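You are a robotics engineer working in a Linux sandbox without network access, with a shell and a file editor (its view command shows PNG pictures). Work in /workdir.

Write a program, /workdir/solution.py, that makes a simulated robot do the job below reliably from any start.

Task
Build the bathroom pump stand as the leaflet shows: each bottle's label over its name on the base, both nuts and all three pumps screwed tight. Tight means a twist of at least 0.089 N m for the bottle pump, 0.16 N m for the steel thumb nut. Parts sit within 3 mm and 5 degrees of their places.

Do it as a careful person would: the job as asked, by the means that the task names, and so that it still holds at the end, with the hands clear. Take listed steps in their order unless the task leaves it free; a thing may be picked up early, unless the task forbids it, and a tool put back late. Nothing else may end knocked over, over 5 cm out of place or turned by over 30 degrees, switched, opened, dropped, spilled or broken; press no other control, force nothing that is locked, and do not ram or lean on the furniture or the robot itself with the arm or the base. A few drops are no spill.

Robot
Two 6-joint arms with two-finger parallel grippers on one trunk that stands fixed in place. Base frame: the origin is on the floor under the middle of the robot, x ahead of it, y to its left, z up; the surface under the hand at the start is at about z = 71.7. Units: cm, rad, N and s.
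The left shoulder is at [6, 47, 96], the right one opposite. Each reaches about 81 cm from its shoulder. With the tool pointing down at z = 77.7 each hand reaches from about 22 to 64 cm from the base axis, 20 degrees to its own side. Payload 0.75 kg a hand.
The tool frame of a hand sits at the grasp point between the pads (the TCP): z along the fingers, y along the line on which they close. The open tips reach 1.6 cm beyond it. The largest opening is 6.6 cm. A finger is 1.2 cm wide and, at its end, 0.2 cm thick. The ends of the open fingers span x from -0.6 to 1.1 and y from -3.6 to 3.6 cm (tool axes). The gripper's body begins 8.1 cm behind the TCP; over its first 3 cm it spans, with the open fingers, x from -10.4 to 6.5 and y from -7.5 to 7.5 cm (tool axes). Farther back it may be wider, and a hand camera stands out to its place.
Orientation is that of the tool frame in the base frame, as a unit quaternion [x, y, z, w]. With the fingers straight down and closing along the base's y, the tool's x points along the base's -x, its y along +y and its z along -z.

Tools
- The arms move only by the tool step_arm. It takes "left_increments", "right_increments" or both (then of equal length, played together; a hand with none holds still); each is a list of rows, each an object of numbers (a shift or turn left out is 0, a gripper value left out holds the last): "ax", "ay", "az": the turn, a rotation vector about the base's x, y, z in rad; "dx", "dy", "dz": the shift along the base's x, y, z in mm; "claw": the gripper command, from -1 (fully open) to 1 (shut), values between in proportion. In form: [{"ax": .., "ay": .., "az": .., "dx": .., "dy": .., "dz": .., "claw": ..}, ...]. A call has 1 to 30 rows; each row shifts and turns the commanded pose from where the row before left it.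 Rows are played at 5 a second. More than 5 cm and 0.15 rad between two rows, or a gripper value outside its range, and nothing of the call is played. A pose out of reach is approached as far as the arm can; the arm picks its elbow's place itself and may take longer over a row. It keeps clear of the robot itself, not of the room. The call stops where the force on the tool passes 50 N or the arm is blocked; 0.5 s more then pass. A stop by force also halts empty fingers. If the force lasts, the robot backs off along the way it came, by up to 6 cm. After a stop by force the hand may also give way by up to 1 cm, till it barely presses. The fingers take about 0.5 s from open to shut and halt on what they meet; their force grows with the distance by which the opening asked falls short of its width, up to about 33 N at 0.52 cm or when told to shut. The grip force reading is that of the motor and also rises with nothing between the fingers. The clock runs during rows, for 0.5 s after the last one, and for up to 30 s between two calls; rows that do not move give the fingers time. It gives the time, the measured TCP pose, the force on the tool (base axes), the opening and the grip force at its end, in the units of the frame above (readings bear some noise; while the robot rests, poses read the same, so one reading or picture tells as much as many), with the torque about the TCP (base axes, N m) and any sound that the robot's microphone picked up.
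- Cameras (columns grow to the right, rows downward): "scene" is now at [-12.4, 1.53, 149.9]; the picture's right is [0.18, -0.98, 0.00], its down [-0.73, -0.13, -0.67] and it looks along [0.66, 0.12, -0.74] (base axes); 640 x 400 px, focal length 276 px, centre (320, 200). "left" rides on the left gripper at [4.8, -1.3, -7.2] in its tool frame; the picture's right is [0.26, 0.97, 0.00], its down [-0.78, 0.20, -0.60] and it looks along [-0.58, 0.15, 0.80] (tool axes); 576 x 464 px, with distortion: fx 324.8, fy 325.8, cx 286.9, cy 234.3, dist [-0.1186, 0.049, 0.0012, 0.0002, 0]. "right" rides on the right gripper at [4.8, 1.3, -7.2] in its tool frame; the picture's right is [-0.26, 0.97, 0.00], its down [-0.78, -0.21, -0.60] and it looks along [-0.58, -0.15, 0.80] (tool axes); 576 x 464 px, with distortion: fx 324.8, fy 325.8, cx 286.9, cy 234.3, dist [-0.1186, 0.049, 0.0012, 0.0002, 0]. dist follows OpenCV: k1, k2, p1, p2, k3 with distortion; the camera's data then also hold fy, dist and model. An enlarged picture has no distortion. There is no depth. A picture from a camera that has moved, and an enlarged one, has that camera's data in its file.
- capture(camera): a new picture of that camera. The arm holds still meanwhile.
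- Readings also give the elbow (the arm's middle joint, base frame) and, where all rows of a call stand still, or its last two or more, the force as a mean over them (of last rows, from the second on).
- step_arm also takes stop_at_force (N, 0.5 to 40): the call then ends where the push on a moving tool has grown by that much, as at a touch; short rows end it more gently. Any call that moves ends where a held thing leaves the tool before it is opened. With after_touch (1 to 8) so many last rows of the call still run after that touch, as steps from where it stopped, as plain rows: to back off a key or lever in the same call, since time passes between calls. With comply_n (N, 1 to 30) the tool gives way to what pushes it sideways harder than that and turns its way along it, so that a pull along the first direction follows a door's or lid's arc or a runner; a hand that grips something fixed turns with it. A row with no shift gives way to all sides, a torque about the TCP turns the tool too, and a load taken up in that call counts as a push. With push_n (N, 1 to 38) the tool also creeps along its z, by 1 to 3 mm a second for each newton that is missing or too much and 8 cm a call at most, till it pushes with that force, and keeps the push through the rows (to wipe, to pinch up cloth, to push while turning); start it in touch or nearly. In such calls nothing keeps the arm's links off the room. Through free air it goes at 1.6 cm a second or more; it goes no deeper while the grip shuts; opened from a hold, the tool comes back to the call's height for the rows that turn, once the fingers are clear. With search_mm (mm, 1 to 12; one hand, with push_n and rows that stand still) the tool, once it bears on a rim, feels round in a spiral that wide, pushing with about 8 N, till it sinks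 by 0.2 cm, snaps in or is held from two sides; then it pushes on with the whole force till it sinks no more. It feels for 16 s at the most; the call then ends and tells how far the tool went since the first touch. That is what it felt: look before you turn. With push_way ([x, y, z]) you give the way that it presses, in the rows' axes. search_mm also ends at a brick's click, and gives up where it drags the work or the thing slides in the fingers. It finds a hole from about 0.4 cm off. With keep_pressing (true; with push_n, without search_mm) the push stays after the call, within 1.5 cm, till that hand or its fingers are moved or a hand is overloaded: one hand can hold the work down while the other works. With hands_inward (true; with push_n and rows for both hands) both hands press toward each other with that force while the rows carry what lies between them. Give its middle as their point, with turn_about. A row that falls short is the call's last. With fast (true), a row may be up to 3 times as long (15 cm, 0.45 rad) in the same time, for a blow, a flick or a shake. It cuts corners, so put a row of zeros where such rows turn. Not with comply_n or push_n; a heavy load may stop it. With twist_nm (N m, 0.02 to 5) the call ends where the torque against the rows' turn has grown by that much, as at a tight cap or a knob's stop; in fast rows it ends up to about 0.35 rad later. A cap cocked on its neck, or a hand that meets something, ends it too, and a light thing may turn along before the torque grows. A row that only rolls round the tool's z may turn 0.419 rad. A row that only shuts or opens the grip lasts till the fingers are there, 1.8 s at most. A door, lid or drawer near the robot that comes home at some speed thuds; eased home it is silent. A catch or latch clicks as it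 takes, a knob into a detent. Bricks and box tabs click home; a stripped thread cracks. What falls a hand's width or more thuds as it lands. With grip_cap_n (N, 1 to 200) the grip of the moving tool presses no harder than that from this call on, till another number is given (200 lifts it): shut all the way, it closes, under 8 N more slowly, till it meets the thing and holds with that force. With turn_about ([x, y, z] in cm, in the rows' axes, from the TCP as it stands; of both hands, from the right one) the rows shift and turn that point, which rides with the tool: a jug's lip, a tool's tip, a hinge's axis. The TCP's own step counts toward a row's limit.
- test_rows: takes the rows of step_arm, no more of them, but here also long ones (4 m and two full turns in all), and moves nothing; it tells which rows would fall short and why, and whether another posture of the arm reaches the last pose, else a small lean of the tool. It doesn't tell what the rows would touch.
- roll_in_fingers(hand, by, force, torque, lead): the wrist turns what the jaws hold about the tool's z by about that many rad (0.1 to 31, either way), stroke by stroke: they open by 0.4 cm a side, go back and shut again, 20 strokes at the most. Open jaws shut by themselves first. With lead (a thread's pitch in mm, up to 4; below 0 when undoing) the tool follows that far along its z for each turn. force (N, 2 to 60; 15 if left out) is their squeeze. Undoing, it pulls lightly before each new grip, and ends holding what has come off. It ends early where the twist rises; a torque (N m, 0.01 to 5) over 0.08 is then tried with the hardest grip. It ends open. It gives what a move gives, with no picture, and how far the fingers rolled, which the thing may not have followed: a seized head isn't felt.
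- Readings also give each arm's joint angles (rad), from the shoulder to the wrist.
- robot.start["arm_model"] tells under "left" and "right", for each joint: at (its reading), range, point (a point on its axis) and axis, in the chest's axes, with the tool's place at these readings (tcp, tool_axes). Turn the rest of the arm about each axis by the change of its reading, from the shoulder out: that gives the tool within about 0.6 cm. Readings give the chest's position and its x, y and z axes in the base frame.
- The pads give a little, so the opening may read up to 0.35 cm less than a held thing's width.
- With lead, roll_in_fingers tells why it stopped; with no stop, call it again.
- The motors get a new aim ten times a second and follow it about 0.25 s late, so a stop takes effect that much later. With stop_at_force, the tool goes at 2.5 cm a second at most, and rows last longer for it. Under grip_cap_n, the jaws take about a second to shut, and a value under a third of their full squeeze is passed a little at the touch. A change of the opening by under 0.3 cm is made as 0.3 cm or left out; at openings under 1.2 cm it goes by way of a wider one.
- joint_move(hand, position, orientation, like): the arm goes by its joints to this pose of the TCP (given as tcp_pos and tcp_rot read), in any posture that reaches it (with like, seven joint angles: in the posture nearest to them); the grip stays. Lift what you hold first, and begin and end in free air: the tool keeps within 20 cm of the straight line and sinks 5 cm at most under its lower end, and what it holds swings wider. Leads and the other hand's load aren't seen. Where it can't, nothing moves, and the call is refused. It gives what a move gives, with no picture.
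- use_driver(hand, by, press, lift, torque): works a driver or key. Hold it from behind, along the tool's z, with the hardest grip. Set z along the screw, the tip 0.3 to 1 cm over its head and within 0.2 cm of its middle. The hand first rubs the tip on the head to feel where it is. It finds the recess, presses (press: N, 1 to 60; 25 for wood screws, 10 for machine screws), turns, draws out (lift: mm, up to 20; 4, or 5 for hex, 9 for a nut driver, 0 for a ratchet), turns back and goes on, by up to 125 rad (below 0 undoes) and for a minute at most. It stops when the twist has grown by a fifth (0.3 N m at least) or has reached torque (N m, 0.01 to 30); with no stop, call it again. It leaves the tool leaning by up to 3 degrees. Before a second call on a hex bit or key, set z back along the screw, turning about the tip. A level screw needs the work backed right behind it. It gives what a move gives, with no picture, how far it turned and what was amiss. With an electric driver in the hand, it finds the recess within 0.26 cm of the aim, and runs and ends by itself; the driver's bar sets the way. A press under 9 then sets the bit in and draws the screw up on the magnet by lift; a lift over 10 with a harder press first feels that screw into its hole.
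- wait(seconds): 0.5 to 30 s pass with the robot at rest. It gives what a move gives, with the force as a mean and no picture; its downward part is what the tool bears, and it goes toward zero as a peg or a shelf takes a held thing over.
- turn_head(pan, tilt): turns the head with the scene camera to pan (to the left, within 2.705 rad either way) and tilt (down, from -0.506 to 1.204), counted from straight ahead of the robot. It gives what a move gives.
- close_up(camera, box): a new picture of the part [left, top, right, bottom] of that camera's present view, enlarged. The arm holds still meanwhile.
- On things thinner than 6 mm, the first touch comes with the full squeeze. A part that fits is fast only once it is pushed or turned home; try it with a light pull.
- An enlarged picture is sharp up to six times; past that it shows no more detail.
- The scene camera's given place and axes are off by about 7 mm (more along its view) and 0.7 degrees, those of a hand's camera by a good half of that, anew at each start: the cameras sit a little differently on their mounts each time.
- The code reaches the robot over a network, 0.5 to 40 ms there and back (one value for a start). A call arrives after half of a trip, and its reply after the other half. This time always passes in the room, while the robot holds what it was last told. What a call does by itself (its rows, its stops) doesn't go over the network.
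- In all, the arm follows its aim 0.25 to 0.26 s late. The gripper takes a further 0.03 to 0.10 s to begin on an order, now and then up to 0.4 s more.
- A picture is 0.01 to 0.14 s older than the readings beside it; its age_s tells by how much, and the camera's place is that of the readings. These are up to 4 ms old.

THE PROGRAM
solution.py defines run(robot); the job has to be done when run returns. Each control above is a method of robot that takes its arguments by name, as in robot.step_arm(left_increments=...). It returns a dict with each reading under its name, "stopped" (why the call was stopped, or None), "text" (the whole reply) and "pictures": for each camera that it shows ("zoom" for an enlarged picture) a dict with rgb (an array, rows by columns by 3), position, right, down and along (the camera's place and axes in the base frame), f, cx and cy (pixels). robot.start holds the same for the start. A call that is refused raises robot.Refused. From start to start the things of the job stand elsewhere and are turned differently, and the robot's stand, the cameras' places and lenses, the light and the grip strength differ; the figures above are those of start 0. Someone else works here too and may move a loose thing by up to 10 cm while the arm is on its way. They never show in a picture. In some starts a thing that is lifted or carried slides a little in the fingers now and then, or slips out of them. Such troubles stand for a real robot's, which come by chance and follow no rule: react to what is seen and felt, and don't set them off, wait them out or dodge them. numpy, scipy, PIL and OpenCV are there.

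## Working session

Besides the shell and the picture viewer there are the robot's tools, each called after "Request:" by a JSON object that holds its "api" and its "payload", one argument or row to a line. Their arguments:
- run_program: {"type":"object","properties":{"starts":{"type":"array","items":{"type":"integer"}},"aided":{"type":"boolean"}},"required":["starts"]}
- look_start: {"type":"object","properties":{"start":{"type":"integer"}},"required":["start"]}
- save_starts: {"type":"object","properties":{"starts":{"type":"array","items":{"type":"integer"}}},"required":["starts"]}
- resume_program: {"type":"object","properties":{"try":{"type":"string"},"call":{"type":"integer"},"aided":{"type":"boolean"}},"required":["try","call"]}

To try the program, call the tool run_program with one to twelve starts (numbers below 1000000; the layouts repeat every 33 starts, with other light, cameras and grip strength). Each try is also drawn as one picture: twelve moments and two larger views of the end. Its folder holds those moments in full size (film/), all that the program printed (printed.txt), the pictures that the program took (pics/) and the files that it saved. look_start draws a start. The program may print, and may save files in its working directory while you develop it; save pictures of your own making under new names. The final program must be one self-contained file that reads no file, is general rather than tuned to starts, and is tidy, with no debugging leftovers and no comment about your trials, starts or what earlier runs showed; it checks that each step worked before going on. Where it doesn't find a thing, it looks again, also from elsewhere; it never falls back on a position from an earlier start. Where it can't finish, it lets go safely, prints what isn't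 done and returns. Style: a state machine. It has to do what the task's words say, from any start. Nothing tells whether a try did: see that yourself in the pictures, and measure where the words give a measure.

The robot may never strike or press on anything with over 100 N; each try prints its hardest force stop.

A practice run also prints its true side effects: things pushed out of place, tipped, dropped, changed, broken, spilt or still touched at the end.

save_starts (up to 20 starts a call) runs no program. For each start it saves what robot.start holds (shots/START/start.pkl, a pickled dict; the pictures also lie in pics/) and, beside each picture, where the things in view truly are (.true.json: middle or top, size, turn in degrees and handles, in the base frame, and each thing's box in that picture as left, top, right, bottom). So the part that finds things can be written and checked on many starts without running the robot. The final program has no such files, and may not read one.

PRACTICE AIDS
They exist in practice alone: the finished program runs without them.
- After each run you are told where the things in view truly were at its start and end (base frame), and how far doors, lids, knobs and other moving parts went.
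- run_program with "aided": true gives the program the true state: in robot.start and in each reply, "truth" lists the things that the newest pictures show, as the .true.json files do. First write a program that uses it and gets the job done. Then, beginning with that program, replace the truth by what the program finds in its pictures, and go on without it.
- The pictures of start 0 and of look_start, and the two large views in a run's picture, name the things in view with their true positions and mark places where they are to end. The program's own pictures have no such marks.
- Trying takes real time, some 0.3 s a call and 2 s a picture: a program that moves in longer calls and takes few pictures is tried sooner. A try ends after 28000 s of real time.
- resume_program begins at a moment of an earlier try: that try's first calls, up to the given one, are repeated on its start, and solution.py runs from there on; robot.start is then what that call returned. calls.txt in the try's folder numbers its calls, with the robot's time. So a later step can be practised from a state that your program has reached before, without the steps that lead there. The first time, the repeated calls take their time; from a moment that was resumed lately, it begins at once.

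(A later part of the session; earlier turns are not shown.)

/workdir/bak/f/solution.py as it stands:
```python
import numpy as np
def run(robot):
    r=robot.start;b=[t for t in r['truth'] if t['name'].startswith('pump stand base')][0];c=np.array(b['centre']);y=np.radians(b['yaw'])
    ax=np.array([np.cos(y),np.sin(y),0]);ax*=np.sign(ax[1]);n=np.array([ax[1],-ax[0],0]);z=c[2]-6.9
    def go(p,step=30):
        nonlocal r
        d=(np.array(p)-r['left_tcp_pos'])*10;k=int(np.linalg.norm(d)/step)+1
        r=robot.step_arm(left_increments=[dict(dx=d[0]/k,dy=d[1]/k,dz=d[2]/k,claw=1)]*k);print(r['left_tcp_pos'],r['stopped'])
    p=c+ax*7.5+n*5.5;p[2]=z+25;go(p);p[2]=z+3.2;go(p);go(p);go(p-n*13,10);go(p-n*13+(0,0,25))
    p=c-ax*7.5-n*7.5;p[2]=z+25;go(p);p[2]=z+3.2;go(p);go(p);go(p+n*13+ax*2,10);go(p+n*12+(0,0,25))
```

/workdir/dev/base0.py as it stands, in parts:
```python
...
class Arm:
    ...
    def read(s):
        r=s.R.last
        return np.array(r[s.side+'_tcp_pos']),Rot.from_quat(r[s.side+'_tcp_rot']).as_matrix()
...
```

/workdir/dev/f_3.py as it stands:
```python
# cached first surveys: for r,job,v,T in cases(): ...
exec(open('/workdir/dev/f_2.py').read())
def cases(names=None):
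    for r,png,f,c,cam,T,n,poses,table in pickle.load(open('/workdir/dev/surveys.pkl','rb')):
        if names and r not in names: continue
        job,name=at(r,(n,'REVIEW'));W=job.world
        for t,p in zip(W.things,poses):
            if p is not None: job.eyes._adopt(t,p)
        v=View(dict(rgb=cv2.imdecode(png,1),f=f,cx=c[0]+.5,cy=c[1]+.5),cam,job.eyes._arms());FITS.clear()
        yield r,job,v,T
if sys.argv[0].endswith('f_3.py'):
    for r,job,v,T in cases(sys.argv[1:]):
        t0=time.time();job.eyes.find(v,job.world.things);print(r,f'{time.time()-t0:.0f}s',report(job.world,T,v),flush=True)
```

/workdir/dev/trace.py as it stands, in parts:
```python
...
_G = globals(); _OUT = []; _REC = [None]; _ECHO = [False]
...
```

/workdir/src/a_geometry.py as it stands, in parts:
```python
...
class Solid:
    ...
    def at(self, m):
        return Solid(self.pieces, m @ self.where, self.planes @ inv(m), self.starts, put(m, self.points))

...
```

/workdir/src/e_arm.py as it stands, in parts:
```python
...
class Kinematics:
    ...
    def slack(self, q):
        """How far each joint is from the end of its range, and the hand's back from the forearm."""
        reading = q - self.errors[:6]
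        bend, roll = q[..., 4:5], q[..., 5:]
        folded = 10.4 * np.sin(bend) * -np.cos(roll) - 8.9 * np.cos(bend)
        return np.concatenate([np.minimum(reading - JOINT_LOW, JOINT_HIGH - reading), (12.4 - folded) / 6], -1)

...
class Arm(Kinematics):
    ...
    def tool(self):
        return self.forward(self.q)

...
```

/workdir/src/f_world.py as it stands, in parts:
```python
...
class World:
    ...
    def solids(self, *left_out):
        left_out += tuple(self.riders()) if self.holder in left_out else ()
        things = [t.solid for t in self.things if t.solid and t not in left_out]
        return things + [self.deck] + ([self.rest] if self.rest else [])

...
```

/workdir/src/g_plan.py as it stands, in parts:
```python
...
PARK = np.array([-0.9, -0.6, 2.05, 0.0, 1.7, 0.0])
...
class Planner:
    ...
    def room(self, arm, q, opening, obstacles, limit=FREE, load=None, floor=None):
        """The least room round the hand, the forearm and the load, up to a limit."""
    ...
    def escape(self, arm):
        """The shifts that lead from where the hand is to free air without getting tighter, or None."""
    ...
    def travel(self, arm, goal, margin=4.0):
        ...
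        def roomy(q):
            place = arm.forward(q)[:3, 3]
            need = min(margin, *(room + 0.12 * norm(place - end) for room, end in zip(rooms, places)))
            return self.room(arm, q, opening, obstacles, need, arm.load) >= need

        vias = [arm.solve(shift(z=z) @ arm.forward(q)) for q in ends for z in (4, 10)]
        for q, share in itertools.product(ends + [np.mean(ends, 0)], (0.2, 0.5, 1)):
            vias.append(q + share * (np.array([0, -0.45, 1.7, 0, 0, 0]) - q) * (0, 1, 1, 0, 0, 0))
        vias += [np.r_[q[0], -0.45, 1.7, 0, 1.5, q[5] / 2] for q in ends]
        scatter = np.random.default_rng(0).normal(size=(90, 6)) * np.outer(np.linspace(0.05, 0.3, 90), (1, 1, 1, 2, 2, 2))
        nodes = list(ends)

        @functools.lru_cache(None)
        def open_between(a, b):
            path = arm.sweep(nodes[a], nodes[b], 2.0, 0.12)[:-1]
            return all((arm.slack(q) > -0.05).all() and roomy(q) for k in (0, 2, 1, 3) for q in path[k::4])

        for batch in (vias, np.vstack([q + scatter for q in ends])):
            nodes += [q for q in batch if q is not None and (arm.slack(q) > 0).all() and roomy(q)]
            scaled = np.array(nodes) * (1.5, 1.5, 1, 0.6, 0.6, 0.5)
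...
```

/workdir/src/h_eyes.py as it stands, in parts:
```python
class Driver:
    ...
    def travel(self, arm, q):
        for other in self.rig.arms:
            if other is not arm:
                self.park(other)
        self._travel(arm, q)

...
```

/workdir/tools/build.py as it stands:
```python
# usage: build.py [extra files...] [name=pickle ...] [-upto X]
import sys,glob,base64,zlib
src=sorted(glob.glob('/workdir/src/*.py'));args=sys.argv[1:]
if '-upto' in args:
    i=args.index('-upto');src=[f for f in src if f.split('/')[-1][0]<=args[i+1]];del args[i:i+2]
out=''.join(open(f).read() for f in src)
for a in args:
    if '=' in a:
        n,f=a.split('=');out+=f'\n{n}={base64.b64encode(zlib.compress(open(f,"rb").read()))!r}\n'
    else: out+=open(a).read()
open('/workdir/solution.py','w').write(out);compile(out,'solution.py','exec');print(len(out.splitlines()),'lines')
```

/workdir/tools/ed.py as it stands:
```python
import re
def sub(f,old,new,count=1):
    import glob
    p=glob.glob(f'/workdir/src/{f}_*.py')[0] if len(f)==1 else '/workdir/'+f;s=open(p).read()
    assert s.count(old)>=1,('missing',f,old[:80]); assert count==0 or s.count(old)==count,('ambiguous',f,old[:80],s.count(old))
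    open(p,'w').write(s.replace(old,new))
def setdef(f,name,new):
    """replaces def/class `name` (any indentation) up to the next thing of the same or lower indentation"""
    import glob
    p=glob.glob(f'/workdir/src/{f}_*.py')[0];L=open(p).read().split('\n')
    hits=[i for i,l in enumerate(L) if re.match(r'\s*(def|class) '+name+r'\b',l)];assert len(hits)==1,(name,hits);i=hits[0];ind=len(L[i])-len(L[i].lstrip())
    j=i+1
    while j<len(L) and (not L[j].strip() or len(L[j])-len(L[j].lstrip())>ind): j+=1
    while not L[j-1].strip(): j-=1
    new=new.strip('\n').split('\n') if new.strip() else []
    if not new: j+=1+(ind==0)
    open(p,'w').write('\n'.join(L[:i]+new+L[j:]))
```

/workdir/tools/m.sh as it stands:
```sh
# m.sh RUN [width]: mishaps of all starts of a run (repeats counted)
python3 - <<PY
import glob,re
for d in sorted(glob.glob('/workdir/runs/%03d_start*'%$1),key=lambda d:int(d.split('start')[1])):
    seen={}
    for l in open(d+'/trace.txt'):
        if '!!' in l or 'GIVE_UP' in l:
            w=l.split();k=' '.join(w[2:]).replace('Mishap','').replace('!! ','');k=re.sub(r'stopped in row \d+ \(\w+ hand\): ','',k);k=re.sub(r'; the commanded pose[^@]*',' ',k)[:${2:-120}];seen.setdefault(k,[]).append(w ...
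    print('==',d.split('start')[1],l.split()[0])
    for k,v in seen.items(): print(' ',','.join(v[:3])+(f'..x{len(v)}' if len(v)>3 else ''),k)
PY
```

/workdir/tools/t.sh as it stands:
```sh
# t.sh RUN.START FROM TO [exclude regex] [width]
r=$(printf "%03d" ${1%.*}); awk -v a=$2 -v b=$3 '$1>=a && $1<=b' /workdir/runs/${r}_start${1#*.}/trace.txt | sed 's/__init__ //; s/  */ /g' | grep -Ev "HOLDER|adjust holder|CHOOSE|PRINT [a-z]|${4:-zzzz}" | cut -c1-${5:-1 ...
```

Request:
{"api": "run_program", "payload": {
  "starts": [36,48,33,38,39,40,42,43,46,47,68,81],
  "aided": true
}}

```text
start 36: the program ran to its end; ended at 1073 s after 1089 calls; force stops 0; side effects: none; picture: runs/043_start36/film.png
truly, at the start (base frame, cm): pump stand base middle [33.9, 17.0, 79.4], turned -70.0 degrees; square shampoo bottle middle [71.8, 28.0, 79.1], turned 80.0 degrees; square conditioner bottle middle [55.9, 22.3, 79.1], turned -113.0 degrees; square body wash bottle middle [46.0, 43.7, 79.1], turned 170.0 degrees; collar plate middle [52.1, 3.9, 74.3], turned -97.0 degrees; bottle pump middle [42.0, -13.3, 73.7], turned 137.0 degrees; bottle pump middle [34.6, -27.1, 73.7], turned 85.0 degrees; bottle pump middle [35.7, -17.7, 73.9], turned 145.0 degrees; steel thumb nut middle [33.1, -18.0, 73.1], turned 45.0 degrees; steel thumb nut middle [38.7, -43.3, 73.1], turned 39.0 degrees; wooden plate rest middle [52.1, 3.9, 73.2], turned -97.0 degrees; wooden pump holder middle [48.0, -27.8, 77.8], turned -97.0 degrees; pump stand leaflet middle [70.0, -5.3, 85.7], turned -88.0 degrees
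truly, at the end (base frame, cm): pump stand base middle [33.8, 17.0, 79.4], turned -70.0 degrees; square shampoo bottle middle [31.7, 22.8, 79.9], turned -71.0 degrees; square conditioner bottle middle [33.8, 17.0, 79.9], turned -71.0 degrees; square body wash bottle middle [36.0, 11.2, 79.9], turned -71.0 degrees; collar plate middle [33.8, 17.1, 84.7], turned 110.0 degrees; bottle pump middle [33.2, 16.7, 82.7], turned -69.0 degrees; bottle pump middle [31.0, 22.6, 82.7], turned -70.0 degrees; bottle pump middle [35.4, 10.9, 82.7], turned -69.0 degrees; steel thumb nut middle [37.9, 6.2, 85.7], turned -36.0 degrees; steel thumb nut middle [29.8, 27.8, 85.7], turned -50.0 degrees
calls 1089 clock 1072 cpu 78 mishaps 0 PRINT The pump stand is built.

start 48: the program ran to its end; ended at 1218 s after 1149 calls; force stops 0; side effects: none; picture: runs/043_start48/film.png
truly, at the start (base frame, cm): pump stand base middle [25.4, 18.8, 78.1], turned 128.0 degrees; square shampoo bottle middle [34.6, 64.2, 77.9], turned -173.0 degrees; square conditioner bottle middle [37.0, 47.5, 73.5], turned -63.0 degrees; square body wash bottle middle [50.0, 28.4, 73.5], turned 147.0 degrees; collar plate middle [40.9, 29.8, 73.0], turned -60.0 degrees; bottle pump middle [45.0, -13.3, 73.5], turned 169.0 degrees; bottle pump middle [41.7, -27.2, 72.6], turned 113.0 degrees; bottle pump middle [55.3, -24.9, 72.6], turned -45.0 degrees; steel thumb nut middle [46.8, 11.3, 71.9], turned 114.0 degrees; steel thumb nut middle [58.7, 12.5, 71.9], turned -106.0 degrees; wooden plate rest middle [40.8, 29.8, 72.0], turned -60.0 degrees; pump stand leaflet middle [62.2, 33.1, 84.4], turned -59.0 degrees; wooden pump holder middle [49.0, -12.1, 76.6], turned -78.0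 degrees
truly, at the end (base frame, cm): pump stand base middle [28.1, 15.2, 78.1], turned 129.0 degrees; square shampoo bottle middle [32.0, 10.4, 78.7], turned 127.0 degrees; square conditioner bottle middle [28.1, 15.2, 78.7], turned 127.0 degrees; square body wash bottle middle [24.2, 20.0, 78.7], turned 127.0 degrees; collar plate middle [28.1, 15.1, 83.5], turned -51.0 degrees; bottle pump middle [28.6, 15.6, 81.4], turned 129.0 degrees; bottle pump middle [24.8, 20.5, 81.4], turned 129.0 degrees; bottle pump middle [32.5, 10.8, 81.4], turned 129.0 degrees; steel thumb nut middle [35.3, 6.2, 84.4], turned -124.0 degrees; steel thumb nut middle [20.9, 24.2, 84.4], turned 16.0 degrees
calls 1149 clock 1218 cpu 140 mishaps 1 PRINT The pump stand is built.

start 33: the program ran to its end; ended at 1283 s after 1185 calls; force stops 0; side effects: none; picture: runs/043_start33/film.png
truly, at the start (base frame, cm): pump stand base middle [29.8, 7.2, 78.6], turned -84.0 degrees; square shampoo bottle middle [28.3, 34.5, 78.4], turned -80.0 degrees; square conditioner bottle middle [38.4, 39.9, 78.4], turned 166.0 degrees; square body wash bottle middle [48.0, 53.6, 78.4], turned 44.0 degrees; collar plate middle [45.9, 11.8, 73.5], turned -69.0 degrees; bottle pump middle [57.9, -25.5, 74.0], turned -126.0 degrees; bottle pump middle [56.2, -11.7, 73.1], turned -173.0 degrees; bottle pump middle [35.0, -13.7, 73.1], turned 141.0 degrees; steel thumb nut middle [47.4, -40.6, 72.4], turned 93.0 degrees; steel thumb nut middle [30.1, -32.4, 72.4], turned -94.0 degrees; wooden plate rest middle [45.9, 11.8, 72.5], turned -69.0 degrees; pump stand leaflet middle [68.9, 18.4, 84.9], turned -85.0 degrees; wooden pump holder middle [50.1, -17.8, 77.1], turned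 -83.0 degrees
truly, at the end (base frame, cm): pump stand base middle [31.4, 6.5, 78.6], turned -99.0 degrees; square shampoo bottle middle [32.4, 12.6, 79.2], turned -101.0 degrees; square conditioner bottle middle [31.4, 6.5, 79.2], turned -101.0 degrees; square body wash bottle middle [30.4, 0.4, 79.2], turned -101.0 degrees; collar plate middle [31.5, 6.5, 84.0], turned -100.0 degrees; bottle pump middle [29.7, 0.5, 81.9], turned -101.0 degrees; bottle pump middle [31.8, 12.7, 81.9], turned -100.0 degrees; bottle pump middle [30.7, 6.6, 81.9], turned -101.0 degrees; steel thumb nut middle [33.3, 17.8, 84.9], turned -28.0 degrees; steel thumb nut middle [29.5, -4.9, 84.9], turned 162.0 degrees
calls 1185 clock 1282 cpu 126 mishaps 0 PRINT The pump stand is built.

start 38: the program ran to its end; ended at 1059 s after 1037 calls; force stops 0; side effects: none; picture: runs/043_start38/film.png
truly, at the start (base frame, cm): pump stand base middle [27.2, -3.7, 79.5], turned -86.0 degrees; square shampoo bottle middle [44.2, 42.6, 79.3], turned 11.0 degrees; square conditioner bottle middle [38.6, 14.4, 79.3], turned 34.0 degrees; square body wash bottle middle [41.0, 22.4, 79.3], turned 8.0 degrees; collar plate middle [52.9, 3.3, 74.4], turned -69.0 degrees; bottle pump middle [37.7, -11.7, 73.9], turned 67.0 degrees; bottle pump middle [33.1, -38.3, 73.9], turned 4.0 degrees; bottle pump middle [33.1, -30.7, 74.1], turned 50.0 degrees; steel thumb nut middle [55.5, -47.1, 73.3], turned 109.0 degrees; steel thumb nut middle [57.6, -13.6, 73.3], turned -55.0 degrees; wooden pump holder middle [49.7, -30.1, 78.0], turned -88.0 degrees; wooden plate rest middle [52.9, 3.3, 73.4], turned -69.0 degrees
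truly, at the end (base frame, cm): pump stand base middle [26.8, -3.6, 79.5], turned -86.0 degrees; square shampoo bottle middle [26.3, 2.6, 80.1], turned -87.0 degrees; square conditioner bottle middle [26.8, -3.6, 80.1], turned -87.0 degrees; square body wash bottle middle [27.2, -9.8, 80.1], turned -87.0 degrees; collar plate middle [26.8, -3.7, 84.9], turned -86.0 degrees; bottle pump middle [26.1, -3.7, 82.8], turned -87.0 degrees; bottle pump middle [25.6, 2.5, 82.8], turned -85.0 degrees; bottle pump middle [26.5, -9.9, 82.8], turned -86.0 degrees; steel thumb nut middle [27.6, -15.1, 85.8], turned 22.0 degrees; steel thumb nut middle [25.9, 7.8, 85.8], turned -45.0 degrees
calls 1037 clock 1058 cpu 67 mishaps 0 PRINT The pump stand is built.

start 39: the program ran to its end; ended at 1149 s after 1107 calls; force stops 0; side effects: none; picture: runs/043_start39/film.png
truly, at the start (base frame, cm): pump stand base middle [41.3, -4.5, 79.4], turned -87.0 degrees; square shampoo bottle middle [29.0, 12.5, 79.1], turned 56.0 degrees; square conditioner bottle middle [25.8, 22.9, 79.1], turned -148.0 degrees; square body wash bottle middle [30.2, 33.0, 79.1], turned 99.0 degrees; collar plate middle [55.4, 7.6, 74.3], turned -90.0 degrees; bottle pump middle [47.4, -27.9, 73.6], turned 135.0 degrees; bottle pump middle [51.3, -47.3, 73.6], turned 175.0 degrees; bottle pump middle [42.7, -42.1, 73.7], turned 112.0 degrees; steel thumb nut middle [60.5, -13.1, 73.1], turned 75.0 degrees; steel thumb nut middle [41.4, -37.7, 73.1], turned -99.0 degrees; wooden plate rest middle [55.4, 7.6, 73.2], turned -90.0 degrees; wooden pump holder middle [57.3, -32.9, 77.8], turned -84.0 degrees; pump stand leaflet middle [75.8, 12.7, 85.7], turned -83.0 degrees
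truly, at the end (base frame, cm): pump stand base middle [41.1, -4.5, 79.4], turned -88.0 degrees; square shampoo bottle middle [40.9, 1.7, 79.9], turned -90.0 degrees; square conditioner bottle middle [41.1, -4.5, 79.9], turned -89.0 degrees; square body wash bottle middle [41.2, -10.7, 79.9], turned -89.0 degrees; collar plate middle [41.0, -4.4, 84.7], turned -88.0 degrees; bottle pump middle [40.4, -4.6, 82.7], turned -88.0 degrees; bottle pump middle [40.2, 1.8, 82.7], turned -104.0 degrees; bottle pump middle [40.6, -10.7, 82.7], turned -90.0 degrees; steel thumb nut middle [40.7, 7.0, 85.7], turned 141.0 degrees; steel thumb nut middle [41.4, -16.0, 85.7], turned 164.0 degrees
calls 1107 clock 1148 cpu 85 mishaps 0 PRINT The pump stand is built.

start 40: the program ran to its end; ended at 408 s after 386 calls; force stops 0; side effects: none; picture: runs/043_start40/film.png
truly, at the start (base frame, cm): pump stand base middle [38.7, 8.8, 78.8], turned 106.0 degrees; square shampoo bottle middle [58.1, 47.9, 78.6], turned 130.0 degrees; square conditioner bottle middle [35.1, 27.6, 78.6], turned 65.0 degrees; square body wash bottle middle [44.5, 28.7, 78.6], turned 31.0 degrees; collar plate middle [57.7, 8.6, 73.8], turned -90.0 degrees; bottle pump middle [67.5, -22.4, 73.4], turned 145.0 degrees; bottle pump middle [41.7, -21.8, 73.4], turned 60.0 degrees; bottle pump middle [50.0, -32.3, 73.5], turned -98.0 degrees; steel thumb nut middle [50.3, -1.4, 72.6], turned -82.0 degrees; steel thumb nut middle [32.0, -15.8, 72.6], turned -101.0 degrees; wooden plate rest middle [57.7, 8.6, 72.7], turned -90.0 degrees
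truly, at the end (base frame, cm): pump stand base middle [38.6, 8.5, 78.8], turned 105.0 degrees; square shampoo bottle middle [40.2, 2.5, 79.4], turned 104.0 degrees; square conditioner bottle middle [38.6, 8.5, 79.4], turned 105.0 degrees; square body wash bottle middle [37.1, 14.4, 79.4], turned 105.0 degrees; collar plate middle [38.5, 8.4, 84.2], turned -75.0 degrees; bottle pump middle [67.5, -22.4, 73.4], turned 145.0 degrees; bottle pump middle [41.7, -21.8, 73.4], turned 60.0 degrees; bottle pump middle [50.0, -32.3, 73.5], turned -98.0 degrees; steel thumb nut middle [41.5, -2.7, 85.2], turned -57.0 degrees; steel thumb nut middle [32.0, -15.8, 72.6], turned -101.0 degrees; wooden plate rest middle [57.8, 8.5, 72.7], turned -91.0 degrees; wooden pump holder middle [62.6, -21.8, 77.3], turned -107.0 degrees; pump stand leaflet middle [79.8, 15.7, 85.2], turned -81.0 degrees
calls 386 clock 408 cpu 42 mishaps 61 PRINT Not done: the nut isn't in place; the pump isn't in place; the pump isn't in place; the pump isn't in place

start 42: the program ran to its end; ended at 1325 s after 1221 calls; force stops 0; side effects: none; picture: runs/043_start42/film.png
truly, at the start (base frame, cm): pump stand base middle [38.3, 6.6, 78.2], turned -79.0 degrees; square shampoo bottle middle [57.2, 27.2, 78.0], turned -91.0 degrees; square conditioner bottle middle [36.4, 29.1, 78.0], turned 21.0 degrees; square body wash bottle middle [50.9, 55.5, 78.0], turned 169.0 degrees; collar plate middle [57.9, 4.6, 73.2], turned -92.0 degrees; bottle pump middle [58.2, -32.1, 72.8], turned 28.0 degrees; bottle pump middle [42.6, -19.6, 72.8], turned 39.0 degrees; bottle pump middle [47.4, -28.6, 72.8], turned -86.0 degrees; steel thumb nut middle [27.1, -33.7, 72.0],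 turned 63.0 degrees; steel thumb nut middle [30.4, -11.4, 72.0], turned 60.0 degrees; wooden pump holder middle [52.2, -28.0, 76.7], turned -95.0 degrees; wooden plate rest middle [57.9, 4.6, 72.1], turned -92.0 degrees
truly, at the end (base frame, cm): pump stand base middle [38.2, 6.6, 78.2], turned -80.0 degrees; square shampoo bottle middle [37.1, 12.7, 78.8], turned -81.0 degrees; square conditioner bottle middle [38.2, 6.6, 78.8], turned -81.0 degrees; square body wash bottle middle [39.3, 0.5, 78.8], turned -81.0 degrees; collar plate middle [38.3, 6.5, 83.6], turned -80.0 degrees; bottle pump middle [36.5, 12.5, 81.5], turned -79.0 degrees; bottle pump middle [37.6, 6.5, 81.5], turned -81.0 degrees; bottle pump middle [38.6, 0.4, 81.5], turned -80.0 degrees; steel thumb nut middle [36.2, 17.9, 84.6], turned -32.0 degrees; steel thumb nut middle [40.3, -4.7, 84.6], turned -30.0 degrees
calls 1221 clock 1325 cpu 150 mishaps 2 PRINT The pump stand is built.

start 43: the program ran to its end; ended at 1149 s after 1124 calls; force stops 0; side effects: none; picture: runs/043_start43/film.png
truly, at the start (base frame, cm): pump stand base middle [31.8, 14.9, 78.1], turned 77.0 degrees; square shampoo bottle middle [59.9, 5.6, 77.8], turned 73.0 degrees; square conditioner bottle middle [52.2, 43.9, 77.8], turned 12.0 degrees; square body wash bottle middle [56.9, 31.7, 77.8], turned 20.0 degrees; collar plate middle [46.8, 8.0, 73.0], turned -68.0 degrees; bottle pump middle [33.6, -12.0, 72.4], turned -167.0 degrees; bottle pump middle [31.8, -37.2, 72.6], turned 56.0 degrees; steel thumb nut middle [44.3, -20.9, 71.8], turned 4.0 degrees; steel thumb nut middle [36.9, -23.8, 71.8], turned 34.0 degrees; wooden plate rest middle [46.8, 8.0, 71.9], turned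 -68.0 degrees; pump stand leaflet middle [74.9, 0.5, 84.4], turned -93.0 degrees
truly, at the end (base frame, cm): pump stand base middle [31.7, 15.1, 78.1], turned 76.0 degrees; square shampoo bottle middle [30.2, 9.1, 78.6], turned 75.0 degrees; square conditioner bottle middle [31.7, 15.1, 78.6], turned 75.0 degrees; square body wash bottle middle [33.2, 21.1, 78.6], turned 75.0 degrees; collar plate middle [31.6, 15.0, 83.4], turned -104.0 degrees; bottle pump middle [30.9, 8.9, 81.4], turned 76.0 degrees; bottle pump middle [33.9, 21.1, 81.4], turned 86.0 degrees; bottle pump middle [32.4, 14.9, 81.4], turned 78.0 degrees; steel thumb nut middle [29.0, 3.9, 84.4], turned -126.0 degrees; steel thumb nut middle [34.4, 26.2, 84.4], turned 104.0 degrees
calls 1124 clock 1148 cpu 79 mishaps 0 PRINT The pump stand is built.

start 46: the program ran to its end; ended at 1201 s after 1122 calls; force stops 0; side effects: none; picture: runs/043_start46/film.png
truly, at the start (base frame, cm): pump stand base middle [32.4, 4.0, 79.3], turned -92.0 degrees; square shampoo bottle middle [45.7, 33.0, 79.1], turned -156.0 degrees; square conditioner bottle middle [30.7, 37.5, 79.1], turned -158.0 degrees; square body wash bottle middle [32.7, 29.9, 79.1], turned 113.0 degrees; collar plate middle [44.3, 4.0, 74.2], turned -80.0 degrees; bottle pump middle [50.1, -17.5, 74.7], turned 5.0 degrees; bottle pump middle [40.0, -18.3, 73.9], turned -94.0 degrees; bottle pump middle [42.5, -33.0, 74.7], turned 168.0 degrees; steel thumb nut middle [22.6, 1.4, 73.1], turned 151.0 degrees; steel thumb nut middle [30.8, -14.8, 73.1], turned 55.0 degrees; wooden pump holder middle [45.6, -21.7, 77.8], turned -80.0 degrees; wooden plate rest middle [44.3, 4.0, 73.2], turned -80.0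 degrees; pump stand leaflet middle [65.3, 2.0, 85.7], turned -74.0 degrees
truly, at the end (base frame, cm): pump stand base middle [32.4, 4.0, 79.3], turned -92.0 degrees; square shampoo bottle middle [32.6, 10.2, 79.9], turned -93.0 degrees; square conditioner bottle middle [32.4, 4.0, 79.9], turned -93.0 degrees; square body wash bottle middle [32.1, -2.2, 79.9], turned -93.0 degrees; collar plate middle [32.3, 4.0, 84.7], turned -92.0 degrees; bottle pump middle [31.7, 4.0, 82.6], turned -91.0 degrees; bottle pump middle [31.5, -2.0, 82.6], turned -107.0 degrees; bottle pump middle [31.9, 10.2, 82.6], turned -91.0 degrees; steel thumb nut middle [32.8, 15.5, 85.6], turned 41.0 degrees; steel thumb nut middle [31.9, -7.5, 85.6], turned -44.0 degrees
calls 1122 clock 1200 cpu 122 mishaps 1 PRINT The pump stand is built.

start 47: the program ran to its end; ended at 1268 s after 1185 calls; force stops 0; side effects: none; picture: runs/043_start47/film.png
truly, at the start (base frame, cm): pump stand base middle [30.0, 10.4, 79.6], turned 95.0 degrees; square shampoo bottle middle [24.4, 29.8, 79.4], turned -6.0 degrees; square conditioner bottle middle [40.9, 48.0, 79.4], turned 86.0 degrees; square body wash bottle middle [42.7, 25.3, 79.4], turned -119.0 degrees; collar plate middle [43.3, 5.2, 74.5], turned -68.0 degrees; bottle pump middle [39.7, -25.0, 73.9], turned -143.0 degrees; bottle pump middle [35.7, -12.3, 74.5], turned -25.0 degrees; bottle pump middle [42.0, -18.0, 75.0], turned -175.0 degrees; steel thumb nut middle [36.7, -18.0, 73.4], turned 152.0 degrees; steel thumb nut middle [35.7, -6.5, 73.4], turned -22.0 degrees; wooden plate rest middle [43.3, 5.2, 73.5], turned -68.0 degrees; wooden pump holder middle [44.5, -23.1, 78.1], turned -97.0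 degrees; pump stand leaflet middle [69.4, 7.2, 85.9], turned -87.0 degrees
truly, at the end (base frame, cm): pump stand base middle [29.8, 10.7, 79.6], turned 96.0 degrees; square shampoo bottle middle [30.4, 4.5, 80.2], turned 94.0 degrees; square conditioner bottle middle [29.8, 10.7, 80.2], turned 94.0 degrees; square body wash bottle middle [29.2, 16.9, 80.2], turned 94.0 degrees; collar plate middle [29.8, 10.6, 85.0], turned -85.0 degrees; bottle pump middle [30.5, 10.8, 82.9], turned 97.0 degrees; bottle pump middle [31.1, 4.6, 82.9], turned 97.0 degrees; bottle pump middle [29.9, 16.9, 82.9], turned 96.0 degrees; steel thumb nut middle [28.7, 22.1, 85.9], turned -121.0 degrees; steel thumb nut middle [30.9, -0.7, 85.9], turned 67.0 degrees
calls 1185 clock 1267 cpu 138 mishaps 0 PRINT The pump stand is built.

start 68: the program ran to its end; ended at 1055 s after 1011 calls; force stops 0; side effects: none; picture: runs/043_start68/film.png
truly, at the start (base frame, cm): pump stand base middle [35.0, 0.1, 78.6], turned -76.0 degrees; square shampoo bottle middle [56.6, 28.4, 78.4], turned -92.0 degrees; square conditioner bottle middle [34.4, 19.8, 78.4], turned -53.0 degrees; square body wash bottle middle [44.9, 18.7, 78.4], turned -22.0 degrees; collar plate middle [54.6, -2.8, 73.6], turned -81.0 degrees; bottle pump middle [39.5, -18.0, 73.0], turned -19.0 degrees; bottle pump middle [31.7, -41.7, 73.0], turned 30.0 degrees; bottle pump middle [49.1, -52.3, 73.2], turned -50.0 degrees; steel thumb nut middle [51.5, -19.5, 72.4], turned 55.0 degrees; steel thumb nut middle [29.0, -55.4, 72.4], turned -160.0 degrees; wooden pump holder middle [43.7, -42.5, 82.9], turned 75.0 degrees; wooden plate rest middle [54.6, -2.8, 72.5], turned -81.0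 degrees; pump stand leaflet middle [73.2, -15.1, 85.0], turned -109.0 degrees
truly, at the end (base frame, cm): pump stand base middle [34.1, -0.2, 78.6], turned -78.0 degrees; square shampoo bottle middle [32.8, 5.9, 79.2], turned -79.0 degrees; square conditioner bottle middle [34.1, -0.2, 79.2], turned -79.0 degrees; square body wash bottle middle [35.4, -6.2, 79.2], turned -78.0 degrees; collar plate middle [34.1, -0.2, 84.0], turned -78.0 degrees; bottle pump middle [33.4, -0.3, 81.9], turned -77.0 degrees; bottle pump middle [34.7, -6.4, 81.9], turned -77.0 degrees; bottle pump middle [32.1, 5.8, 81.9], turned -78.0 degrees; steel thumb nut middle [36.5, -11.4, 85.0], turned -33.0 degrees; steel thumb nut middle [31.7, 11.1, 85.0], turned 111.0 degrees; wooden pump holder middle [43.7, -42.5, 82.9], turned 75.0 degrees
calls 1011 clock 1054 cpu 71 mishaps 0 PRINT The pump stand is built.

start 81: the program ran to its end; ended at 1487 s after 1427 calls; force stops 0; side effects: none; picture: runs/043_start81/film.png
truly, at the start (base frame, cm): pump stand base middle [25.4, 18.8, 78.1], turned 128.0 degrees; square shampoo bottle middle [34.6, 64.2, 77.9], turned -173.0 degrees; square conditioner bottle middle [43.6, 47.8, 78.1], turned 100.0 degrees; square body wash bottle middle [41.9, 38.3, 75.6], turned 38.0 degrees; collar plate middle [42.5, 29.3, 73.0], turned -66.0 degrees; bottle pump middle [45.0, -13.3, 73.5], turned 169.0 degrees; bottle pump middle [41.7, -27.6, 72.6], turned 119.0 degrees; bottle pump middle [55.3, -24.9, 72.6], turned -45.0 degrees; steel thumb nut middle [46.8, 11.3, 71.9], turned 114.0 degrees; steel thumb nut middle [58.7, 12.5, 71.9], turned -106.0 degrees; wooden plate rest middle [42.6, 29.3, 72.0], turned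 -67.0 degrees; pump stand leaflet middle [62.2, 33.1, 84.4], turned -59.0 degrees; wooden pump holder middle [49.0, -12.1, 76.6], turned -78.0 degrees
truly, at the end (base frame, cm): pump stand base middle [28.4, 15.0, 78.1], turned 128.0 degrees; square shampoo bottle middle [32.2, 10.1, 78.7], turned 126.0 degrees; square conditioner bottle middle [28.4, 15.0, 78.7], turned 127.0 degrees; square body wash bottle middle [24.6, 19.9, 78.7], turned 126.0 degrees; collar plate middle [28.5, 14.9, 83.5], turned -52.0 degrees; bottle pump middle [28.9, 15.4, 81.4], turned 128.0 degrees; bottle pump middle [25.1, 20.3, 81.4], turned 128.0 degrees; bottle pump middle [32.7, 10.5, 81.4], turned 128.0 degrees; steel thumb nut middle [35.4, 5.9, 84.4], turned -125.0 degrees; steel thumb nut middle [21.3, 24.1, 84.4], turned 13.0 degrees
calls 1427 clock 1487 cpu 212 mishaps 18 PRINT The pump stand is built.
```

```bash
cd /workdir; sh tools/m.sh 43 | cut -c1-190; python3 tools/tq.py 43 | cut -c1-200 | awk '{if ($NF<26 || $5!="T") print}'
```

```text
== 33 1185
== 36 1089
== 38 1037
== 39 1107
== 40 386
  386 GRASP nut0 ('the arm finds no free way') @ _travel<park<travel<grasp
  386,386,386..x60 RECOVER nut0 ('the arm finds no free way') @ _travel<park<recover
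== 42 1221
  70 EXAMINE pump2 ("the pump isn't where it was thought") @ examine
  660 GRASP pump0 ("the fingers didn't close on the pump") @ _take_hold<grasp
== 43 1124
== 46 1122
  72 EXAMINE pump2 ("the pump isn't where it was thought") @ examine
== 47 1185
== 48 1149
  60 EXAMINE shampoo ("the bottle isn't where it was thought") @ examine
== 68 1011
== 81 1427
  60 EXAMINE conditioner ("the bottle isn't where it was thought") @ examine
  104,115,126..x5 EXAMINE shampoo ("the bottle isn't where it was thought") @ examine
  199,241 GRASP body ("the fingers didn't close on the body wash bottle") @ _take_hold<grasp
  211,253,267..x6 EXAMINE body ("the bottle isn't where it was thought") @ examine
  842 CARRY pump1 ('the arm finds no free way') @ _travel<travel<carry
  850,858 CARRY pump1 ('there is no place for the pump') @ _replan<carry
  1239 GRASP pump2 ("the pump isn't where it was") @ grasp
33 1142 pump1 12.6 T grip19.6 i0.10 base1 slip0 | -2 -2 -6 0 3 7 9 9 25
42 423 nut1 38.2 F grip33.1 i0.11 base-1 slipnan | 1 -1 7 20 20 19 11 10 21
42 818 pump0 12.6 T grip18.8 i0.12 base0 slip2 | -1 3 3 8 13 14 15 16 25
42 952 pump1 12.7 T grip19.0 i0.12 base0 slip4 | 2 0 -2 6 10 8 11 13 25
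42 1202 pump2 12.6 T grip19.6 i0.11 base0 slip0 | 1 3 2 1 7 6 12 19 23
43 720 pump1 12.4 T grip18.9 i0.10 base0 slip1 | 5 9 1 9 9 5 16 19 20
43 1083 pump2 12.6 T grip19.9 i0.11 base0 slip-0 | 4 5 5 10 13 13 17 21 14
48 788 pump1 12.6 T grip19.3 i0.12 base0 slip2 | -1 -1 -6 -3 2 -0 14 14 25
```

```bash
cd /workdir && sh tools/t.sh 43.40 362 386 'fit<|RECOVER' 220 | head -30; cat > /tmp/a.py <<'E'
exec(open('/workdir/dev/f_4.py').read()); _G['_dump']=lambda j:0
_ECHO[0]=False
job,name=at('43.40',(386,'GRASP')); E,W,P=job.eyes,job.world,job.planner
for a in job.rig.arms:
    print(a.side,a.q,a.slack(a.q),a.tool[:3,3],a.opening,P.room(a,a.q,a.opening,W.solids(),4),P.escape(a))
E
python3 /tmp/a.py 2>&1 | tail
```

```text
 362 394 twist 0.20 torque 0.13 z84.30 
 363 395 twist 0.20 torque 0.12 z84.29 
 364 396 twist 0.20 torque 0.15 z84.29 
 365 397 twist 0.20 torque 0.14 z84.26 
 366 398 twist 0.20 torque 0.09 z84.26 
 367 398 twist 0.20 torque 0.13 z84.28 
 368 399 twist 0.20 torque 0.12 z84.27 
 369 400 twist 0.20 torque 0.12 z84.27 
 370 401 twist 0.20 torque 0.13 z84.27 
 371 402 twist 0.20 torque 0.14 z84.28 
 372 402 twist 0.20 torque 0.18 z84.27 
 373 403 twist 0.20 torque 0.35 z84.26 
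 374 404 twist 0.07 torque 0.47 z84.25 
 374 404 screw 3.67 True total 37.9 tight True idle 0.114 
 379 407 see_stand (38.19,8.84,71.97 y105.3 t0.0) ERR[-0.41 0.34 0.07] y105 t0 drift[-0.13 -0.19 -0. ] -0.00 
 379 407 fit_mounted nut1 (-11.57,-0.01,12.52 y-84.8 t0.8) TRUE z12.6 y-162 t0 
 379 407 REVIEW nut1
 385 407 find leaflet(79,17) holder(63,-21) base(38,9) nut0(32,-15) pump0(44,-23) pump1(48,-31) pump2(70,-20) 
 385 407 find leaflet(79,17) holder(63,-21) base(38,9) nut0(32,-15) pump0(44,-23) pump1(48,-31) pump2(70,-20) 
 385 407 route nut0 l w2.4 t40 o2.2 c0.5 @32,-15 -> l w2.4 t40 o2.2 c0.7 slot12 
 385 407 GRASP nut0
 386 408 !! GRASP nut0 Mishap('the arm finds no free way') @ _travel<park<travel<grasp
 386 408 FINISH nut0
 386 408 PRINT Not done: the nut isn't in place; the pump isn't in place; the pump isn't in place; the pump isn't in place
left [-0.9  -0.6   2.05 -0.    1.7  -0.  ] [0.71 0.7  0.76 2.79 0.45 2.91 3.6 ] [ 17.05  61.   107.8 ] 6.6 4 [array([0. , 0. , 0.5])]
right [ 0.89  1.12  0.25 -0.    1.81  0.85] [ 1.    0.07 -0.15  2.74  0.28  2.14  2.83] [42.48 -1.68 90.2 ] 3.81 2.3818762960372055 [array([-0.14, -0.17,  0.45])]
```

```bash
cd /workdir && cat > /tmp/e.py <<'E'
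exec(open('/workdir/tools/ed.py').read())
sub('g','''        nodes = list(ends)
''','''        nodes, least = list(ends), np.minimum(arm.slack(arm.q), 0) - 0.05
''')
sub('g','''all((arm.slack(q) > -0.05).all() and roomy(q)''','''all((arm.slack(q) > least).all() and roomy(q)''')
E
python3 /tmp/e.py; cat >> /tmp/a.py <<'E'
print(P.travel(job.rig.arms[1],PARK))
E
python3 /tmp/a.py 2>&1 | tail -1; python3 tools/tq.py 43 42; sh tools/t.sh 43.42 405 470 'fit<' 220 | grep -v "twist 0.10\|twist -0.10" | head -60
```

```text
[array([ 0.89,  1.12,  0.25, -0.  ,  1.81,  0.85]), array([-0.9 , -0.6 ,  2.05,  0.  ,  1.7 ,  0.  ])]
42 423 nut1 38.2 F grip33.1 i0.11 base-1 slipnan | 1 -1 7 20 20 19 11 10 21
42 442 nut1 38.8 T grip33.0 i0.11 base0 slipnan | 28 18 12 6 39
42 613 nut0 38.0 T grip33.4 i0.13 base0 slipnan | 0 -4 -4 -2 -5 1 6 26 34
42 818 pump0 12.6 T grip18.8 i0.12 base0 slip2 | -1 3 3 8 13 14 15 16 25
42 952 pump1 12.7 T grip19.0 i0.12 base0 slip4 | 2 0 -2 6 10 8 11 13 25
42 1202 pump2 12.6 T grip19.6 i0.11 base0 slip0 | 1 3 2 1 7 6 12 19 23
 405 461 twist 0.20 torque 0.08 z83.96 
 406 462 twist 0.20 torque 0.11 z83.96 
 407 462 twist 0.20 torque 0.09 z83.95 
 408 463 twist 0.20 torque 0.08 z83.96 
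 409 464 twist 0.20 torque 0.08 z83.96 
 410 464 twist 0.20 torque 0.12 z83.97 
 411 465 twist 0.20 torque 0.08 z83.95 
 412 466 twist 0.20 torque 0.09 z83.95 
 413 467 twist 0.20 torque 0.12 z83.94 
 414 467 twist 0.20 torque 0.10 z83.94 
 415 468 twist 0.20 torque 0.12 z83.93 
 416 469 twist 0.20 torque 0.10 z83.93 
 417 470 twist 0.20 torque 0.18 z83.95 
 418 470 twist 0.20 torque 0.31 z83.95 
 419 471 twist 0.07 torque 0.31 z83.94 
 420 472 twist 0.07 torque 0.30 z83.94 
 421 472 twist 0.07 torque 0.22 z83.94 
 422 473 twist 0.07 torque 0.21 z83.95 
 423 474 twist 0.07 torque 0.32 z83.97 
 423 474 screw 4.55 True total 38.2 tight False idle 0.109 
 428 477 see_stand (37.53,6.92,71.23 y-79.9 t0.0) ERR[-0.67 0.42 -0.07] y-80 t0 drift[ 0.04 0.06 -0. ] 0.01 
 428 477 fit_mounted nut1 (11.54,-0.03,12.58 y-25.9 t0.4) TRUE z12.6 y56 t0 
 428 477 GRIP nut1
 428 477 stroke nut1 r w2.4 t0 o1.4 c0.0 slot12 [-0.1 5.6] for [6.28] 
 431 482 see_stand (37.59,6.87,71.23 y-79.9 t0.0) ERR[-0.61 0.37 -0.07] y-80 t0 drift[0.1 0.01 0. ] -0.01 
 431 482 fit_mounted nut1 (11.51,-0.05,12.60 y-25.9 t0.3) TRUE z12.6 y56 t0 
 432 483 steer 0 steps, miss d[0.10 0.02 0.30|0.4 -0.1 -0.1] 
 435 487 steer 2 steps, miss d[0.02 -0.01 0.02|-0.5 -0.2 0.0] 
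 435 487 TURN nut1
 436 488 set_opening right 0.0 -> 2.35 grip33.0 
 437 488 press miss d[0.00 0.00 0.14|0.0 0.0 0.0] F[5.4, 6.7, -0.8] 
 438 489 twist 0.20 torque 0.39 z83.83 
 439 490 twist 0.07 torque 0.29 z83.83 
 440 491 twist 0.07 torque 0.23 z83.84 
 441 492 twist 0.07 torque 0.17 z83.84 
 442 492 twist 0.20 torque 0.50 z83.83 
 442 492 screw 0.61 True total 38.8 tight True idle 0.109 
 447 496 see_stand (37.58,6.84,71.23 y-79.8 t0.0) ERR[-0.62 0.34 -0.07] y-80 t0 drift[ 0.09 -0. 0. ] 0.05 
 447 496 fit_mounted nut1 (11.53,-0.05,12.61 y-60.8 t0.3) TRUE z12.6 y49 t0 
 447 496 REVIEW nut1
 453 496 find leaflet(80,16) holder(52,-28) base(38,7) nut0(27,-33) pump0(43,-22) pump1(44,-28) pump2(58,-34) 
 453 496 find leaflet(80,16) holder(52,-28) base(38,7) nut0(27,-33) pump0(43,-22) pump1(44,-28) pump2(58,-34) 
 453 496 route nut0 r w2.4 t40 o2.2 c0.1 @27,-33 -> r w2.4 t40 o2.2 c1.2 slot-12 
 453 496 GRASP nut0
 456 502 adjust nut0 True (26.63,-33.46,71.14 y-0.0 t0.1) ERR[-0.47 0.24 -0.16] y63 t0 
 457 503 steer 0 steps, miss d[-0.10 0.02 0.02|-0.2 0.1 0.1] 
 459 506 steer 1 steps, miss d[0.04 -0.04 -0.04|0.1 0.4 -0.2] 
 460 507 set_opening right 0.0 -> 2.38 grip33.2 
 461 509 CARRY nut0
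 462 509 see_load (26.57,-33.58,74.13 y0.2 t0.3) ERR[-0.52 0.22 -0.17] y71 t0 open2.35 
 465 516 see_load (35.31,18.39,87.62 y-80.0 t0.5) ERR[-0.89 0.28 -0.08] y-9 t1 open2.35 
 465 516 SEAT nut0
 467 516 see_stand (37.43,6.80,71.23 y-79.8 t0.0) ERR[-0.77 0.3 -0.07] y-80 t0 drift[ 0.09 -0. 0. ] 0.05 
 469 518 see_load (35.44,18.12,85.89 y-79.9 t0.0) ERR[-0.86 0.22 -0.01] y-9 t1 open2.35 
```

```bash
cd /workdir && python3 tools/build.py dev/trace.py
```

```text
3037 lines
```

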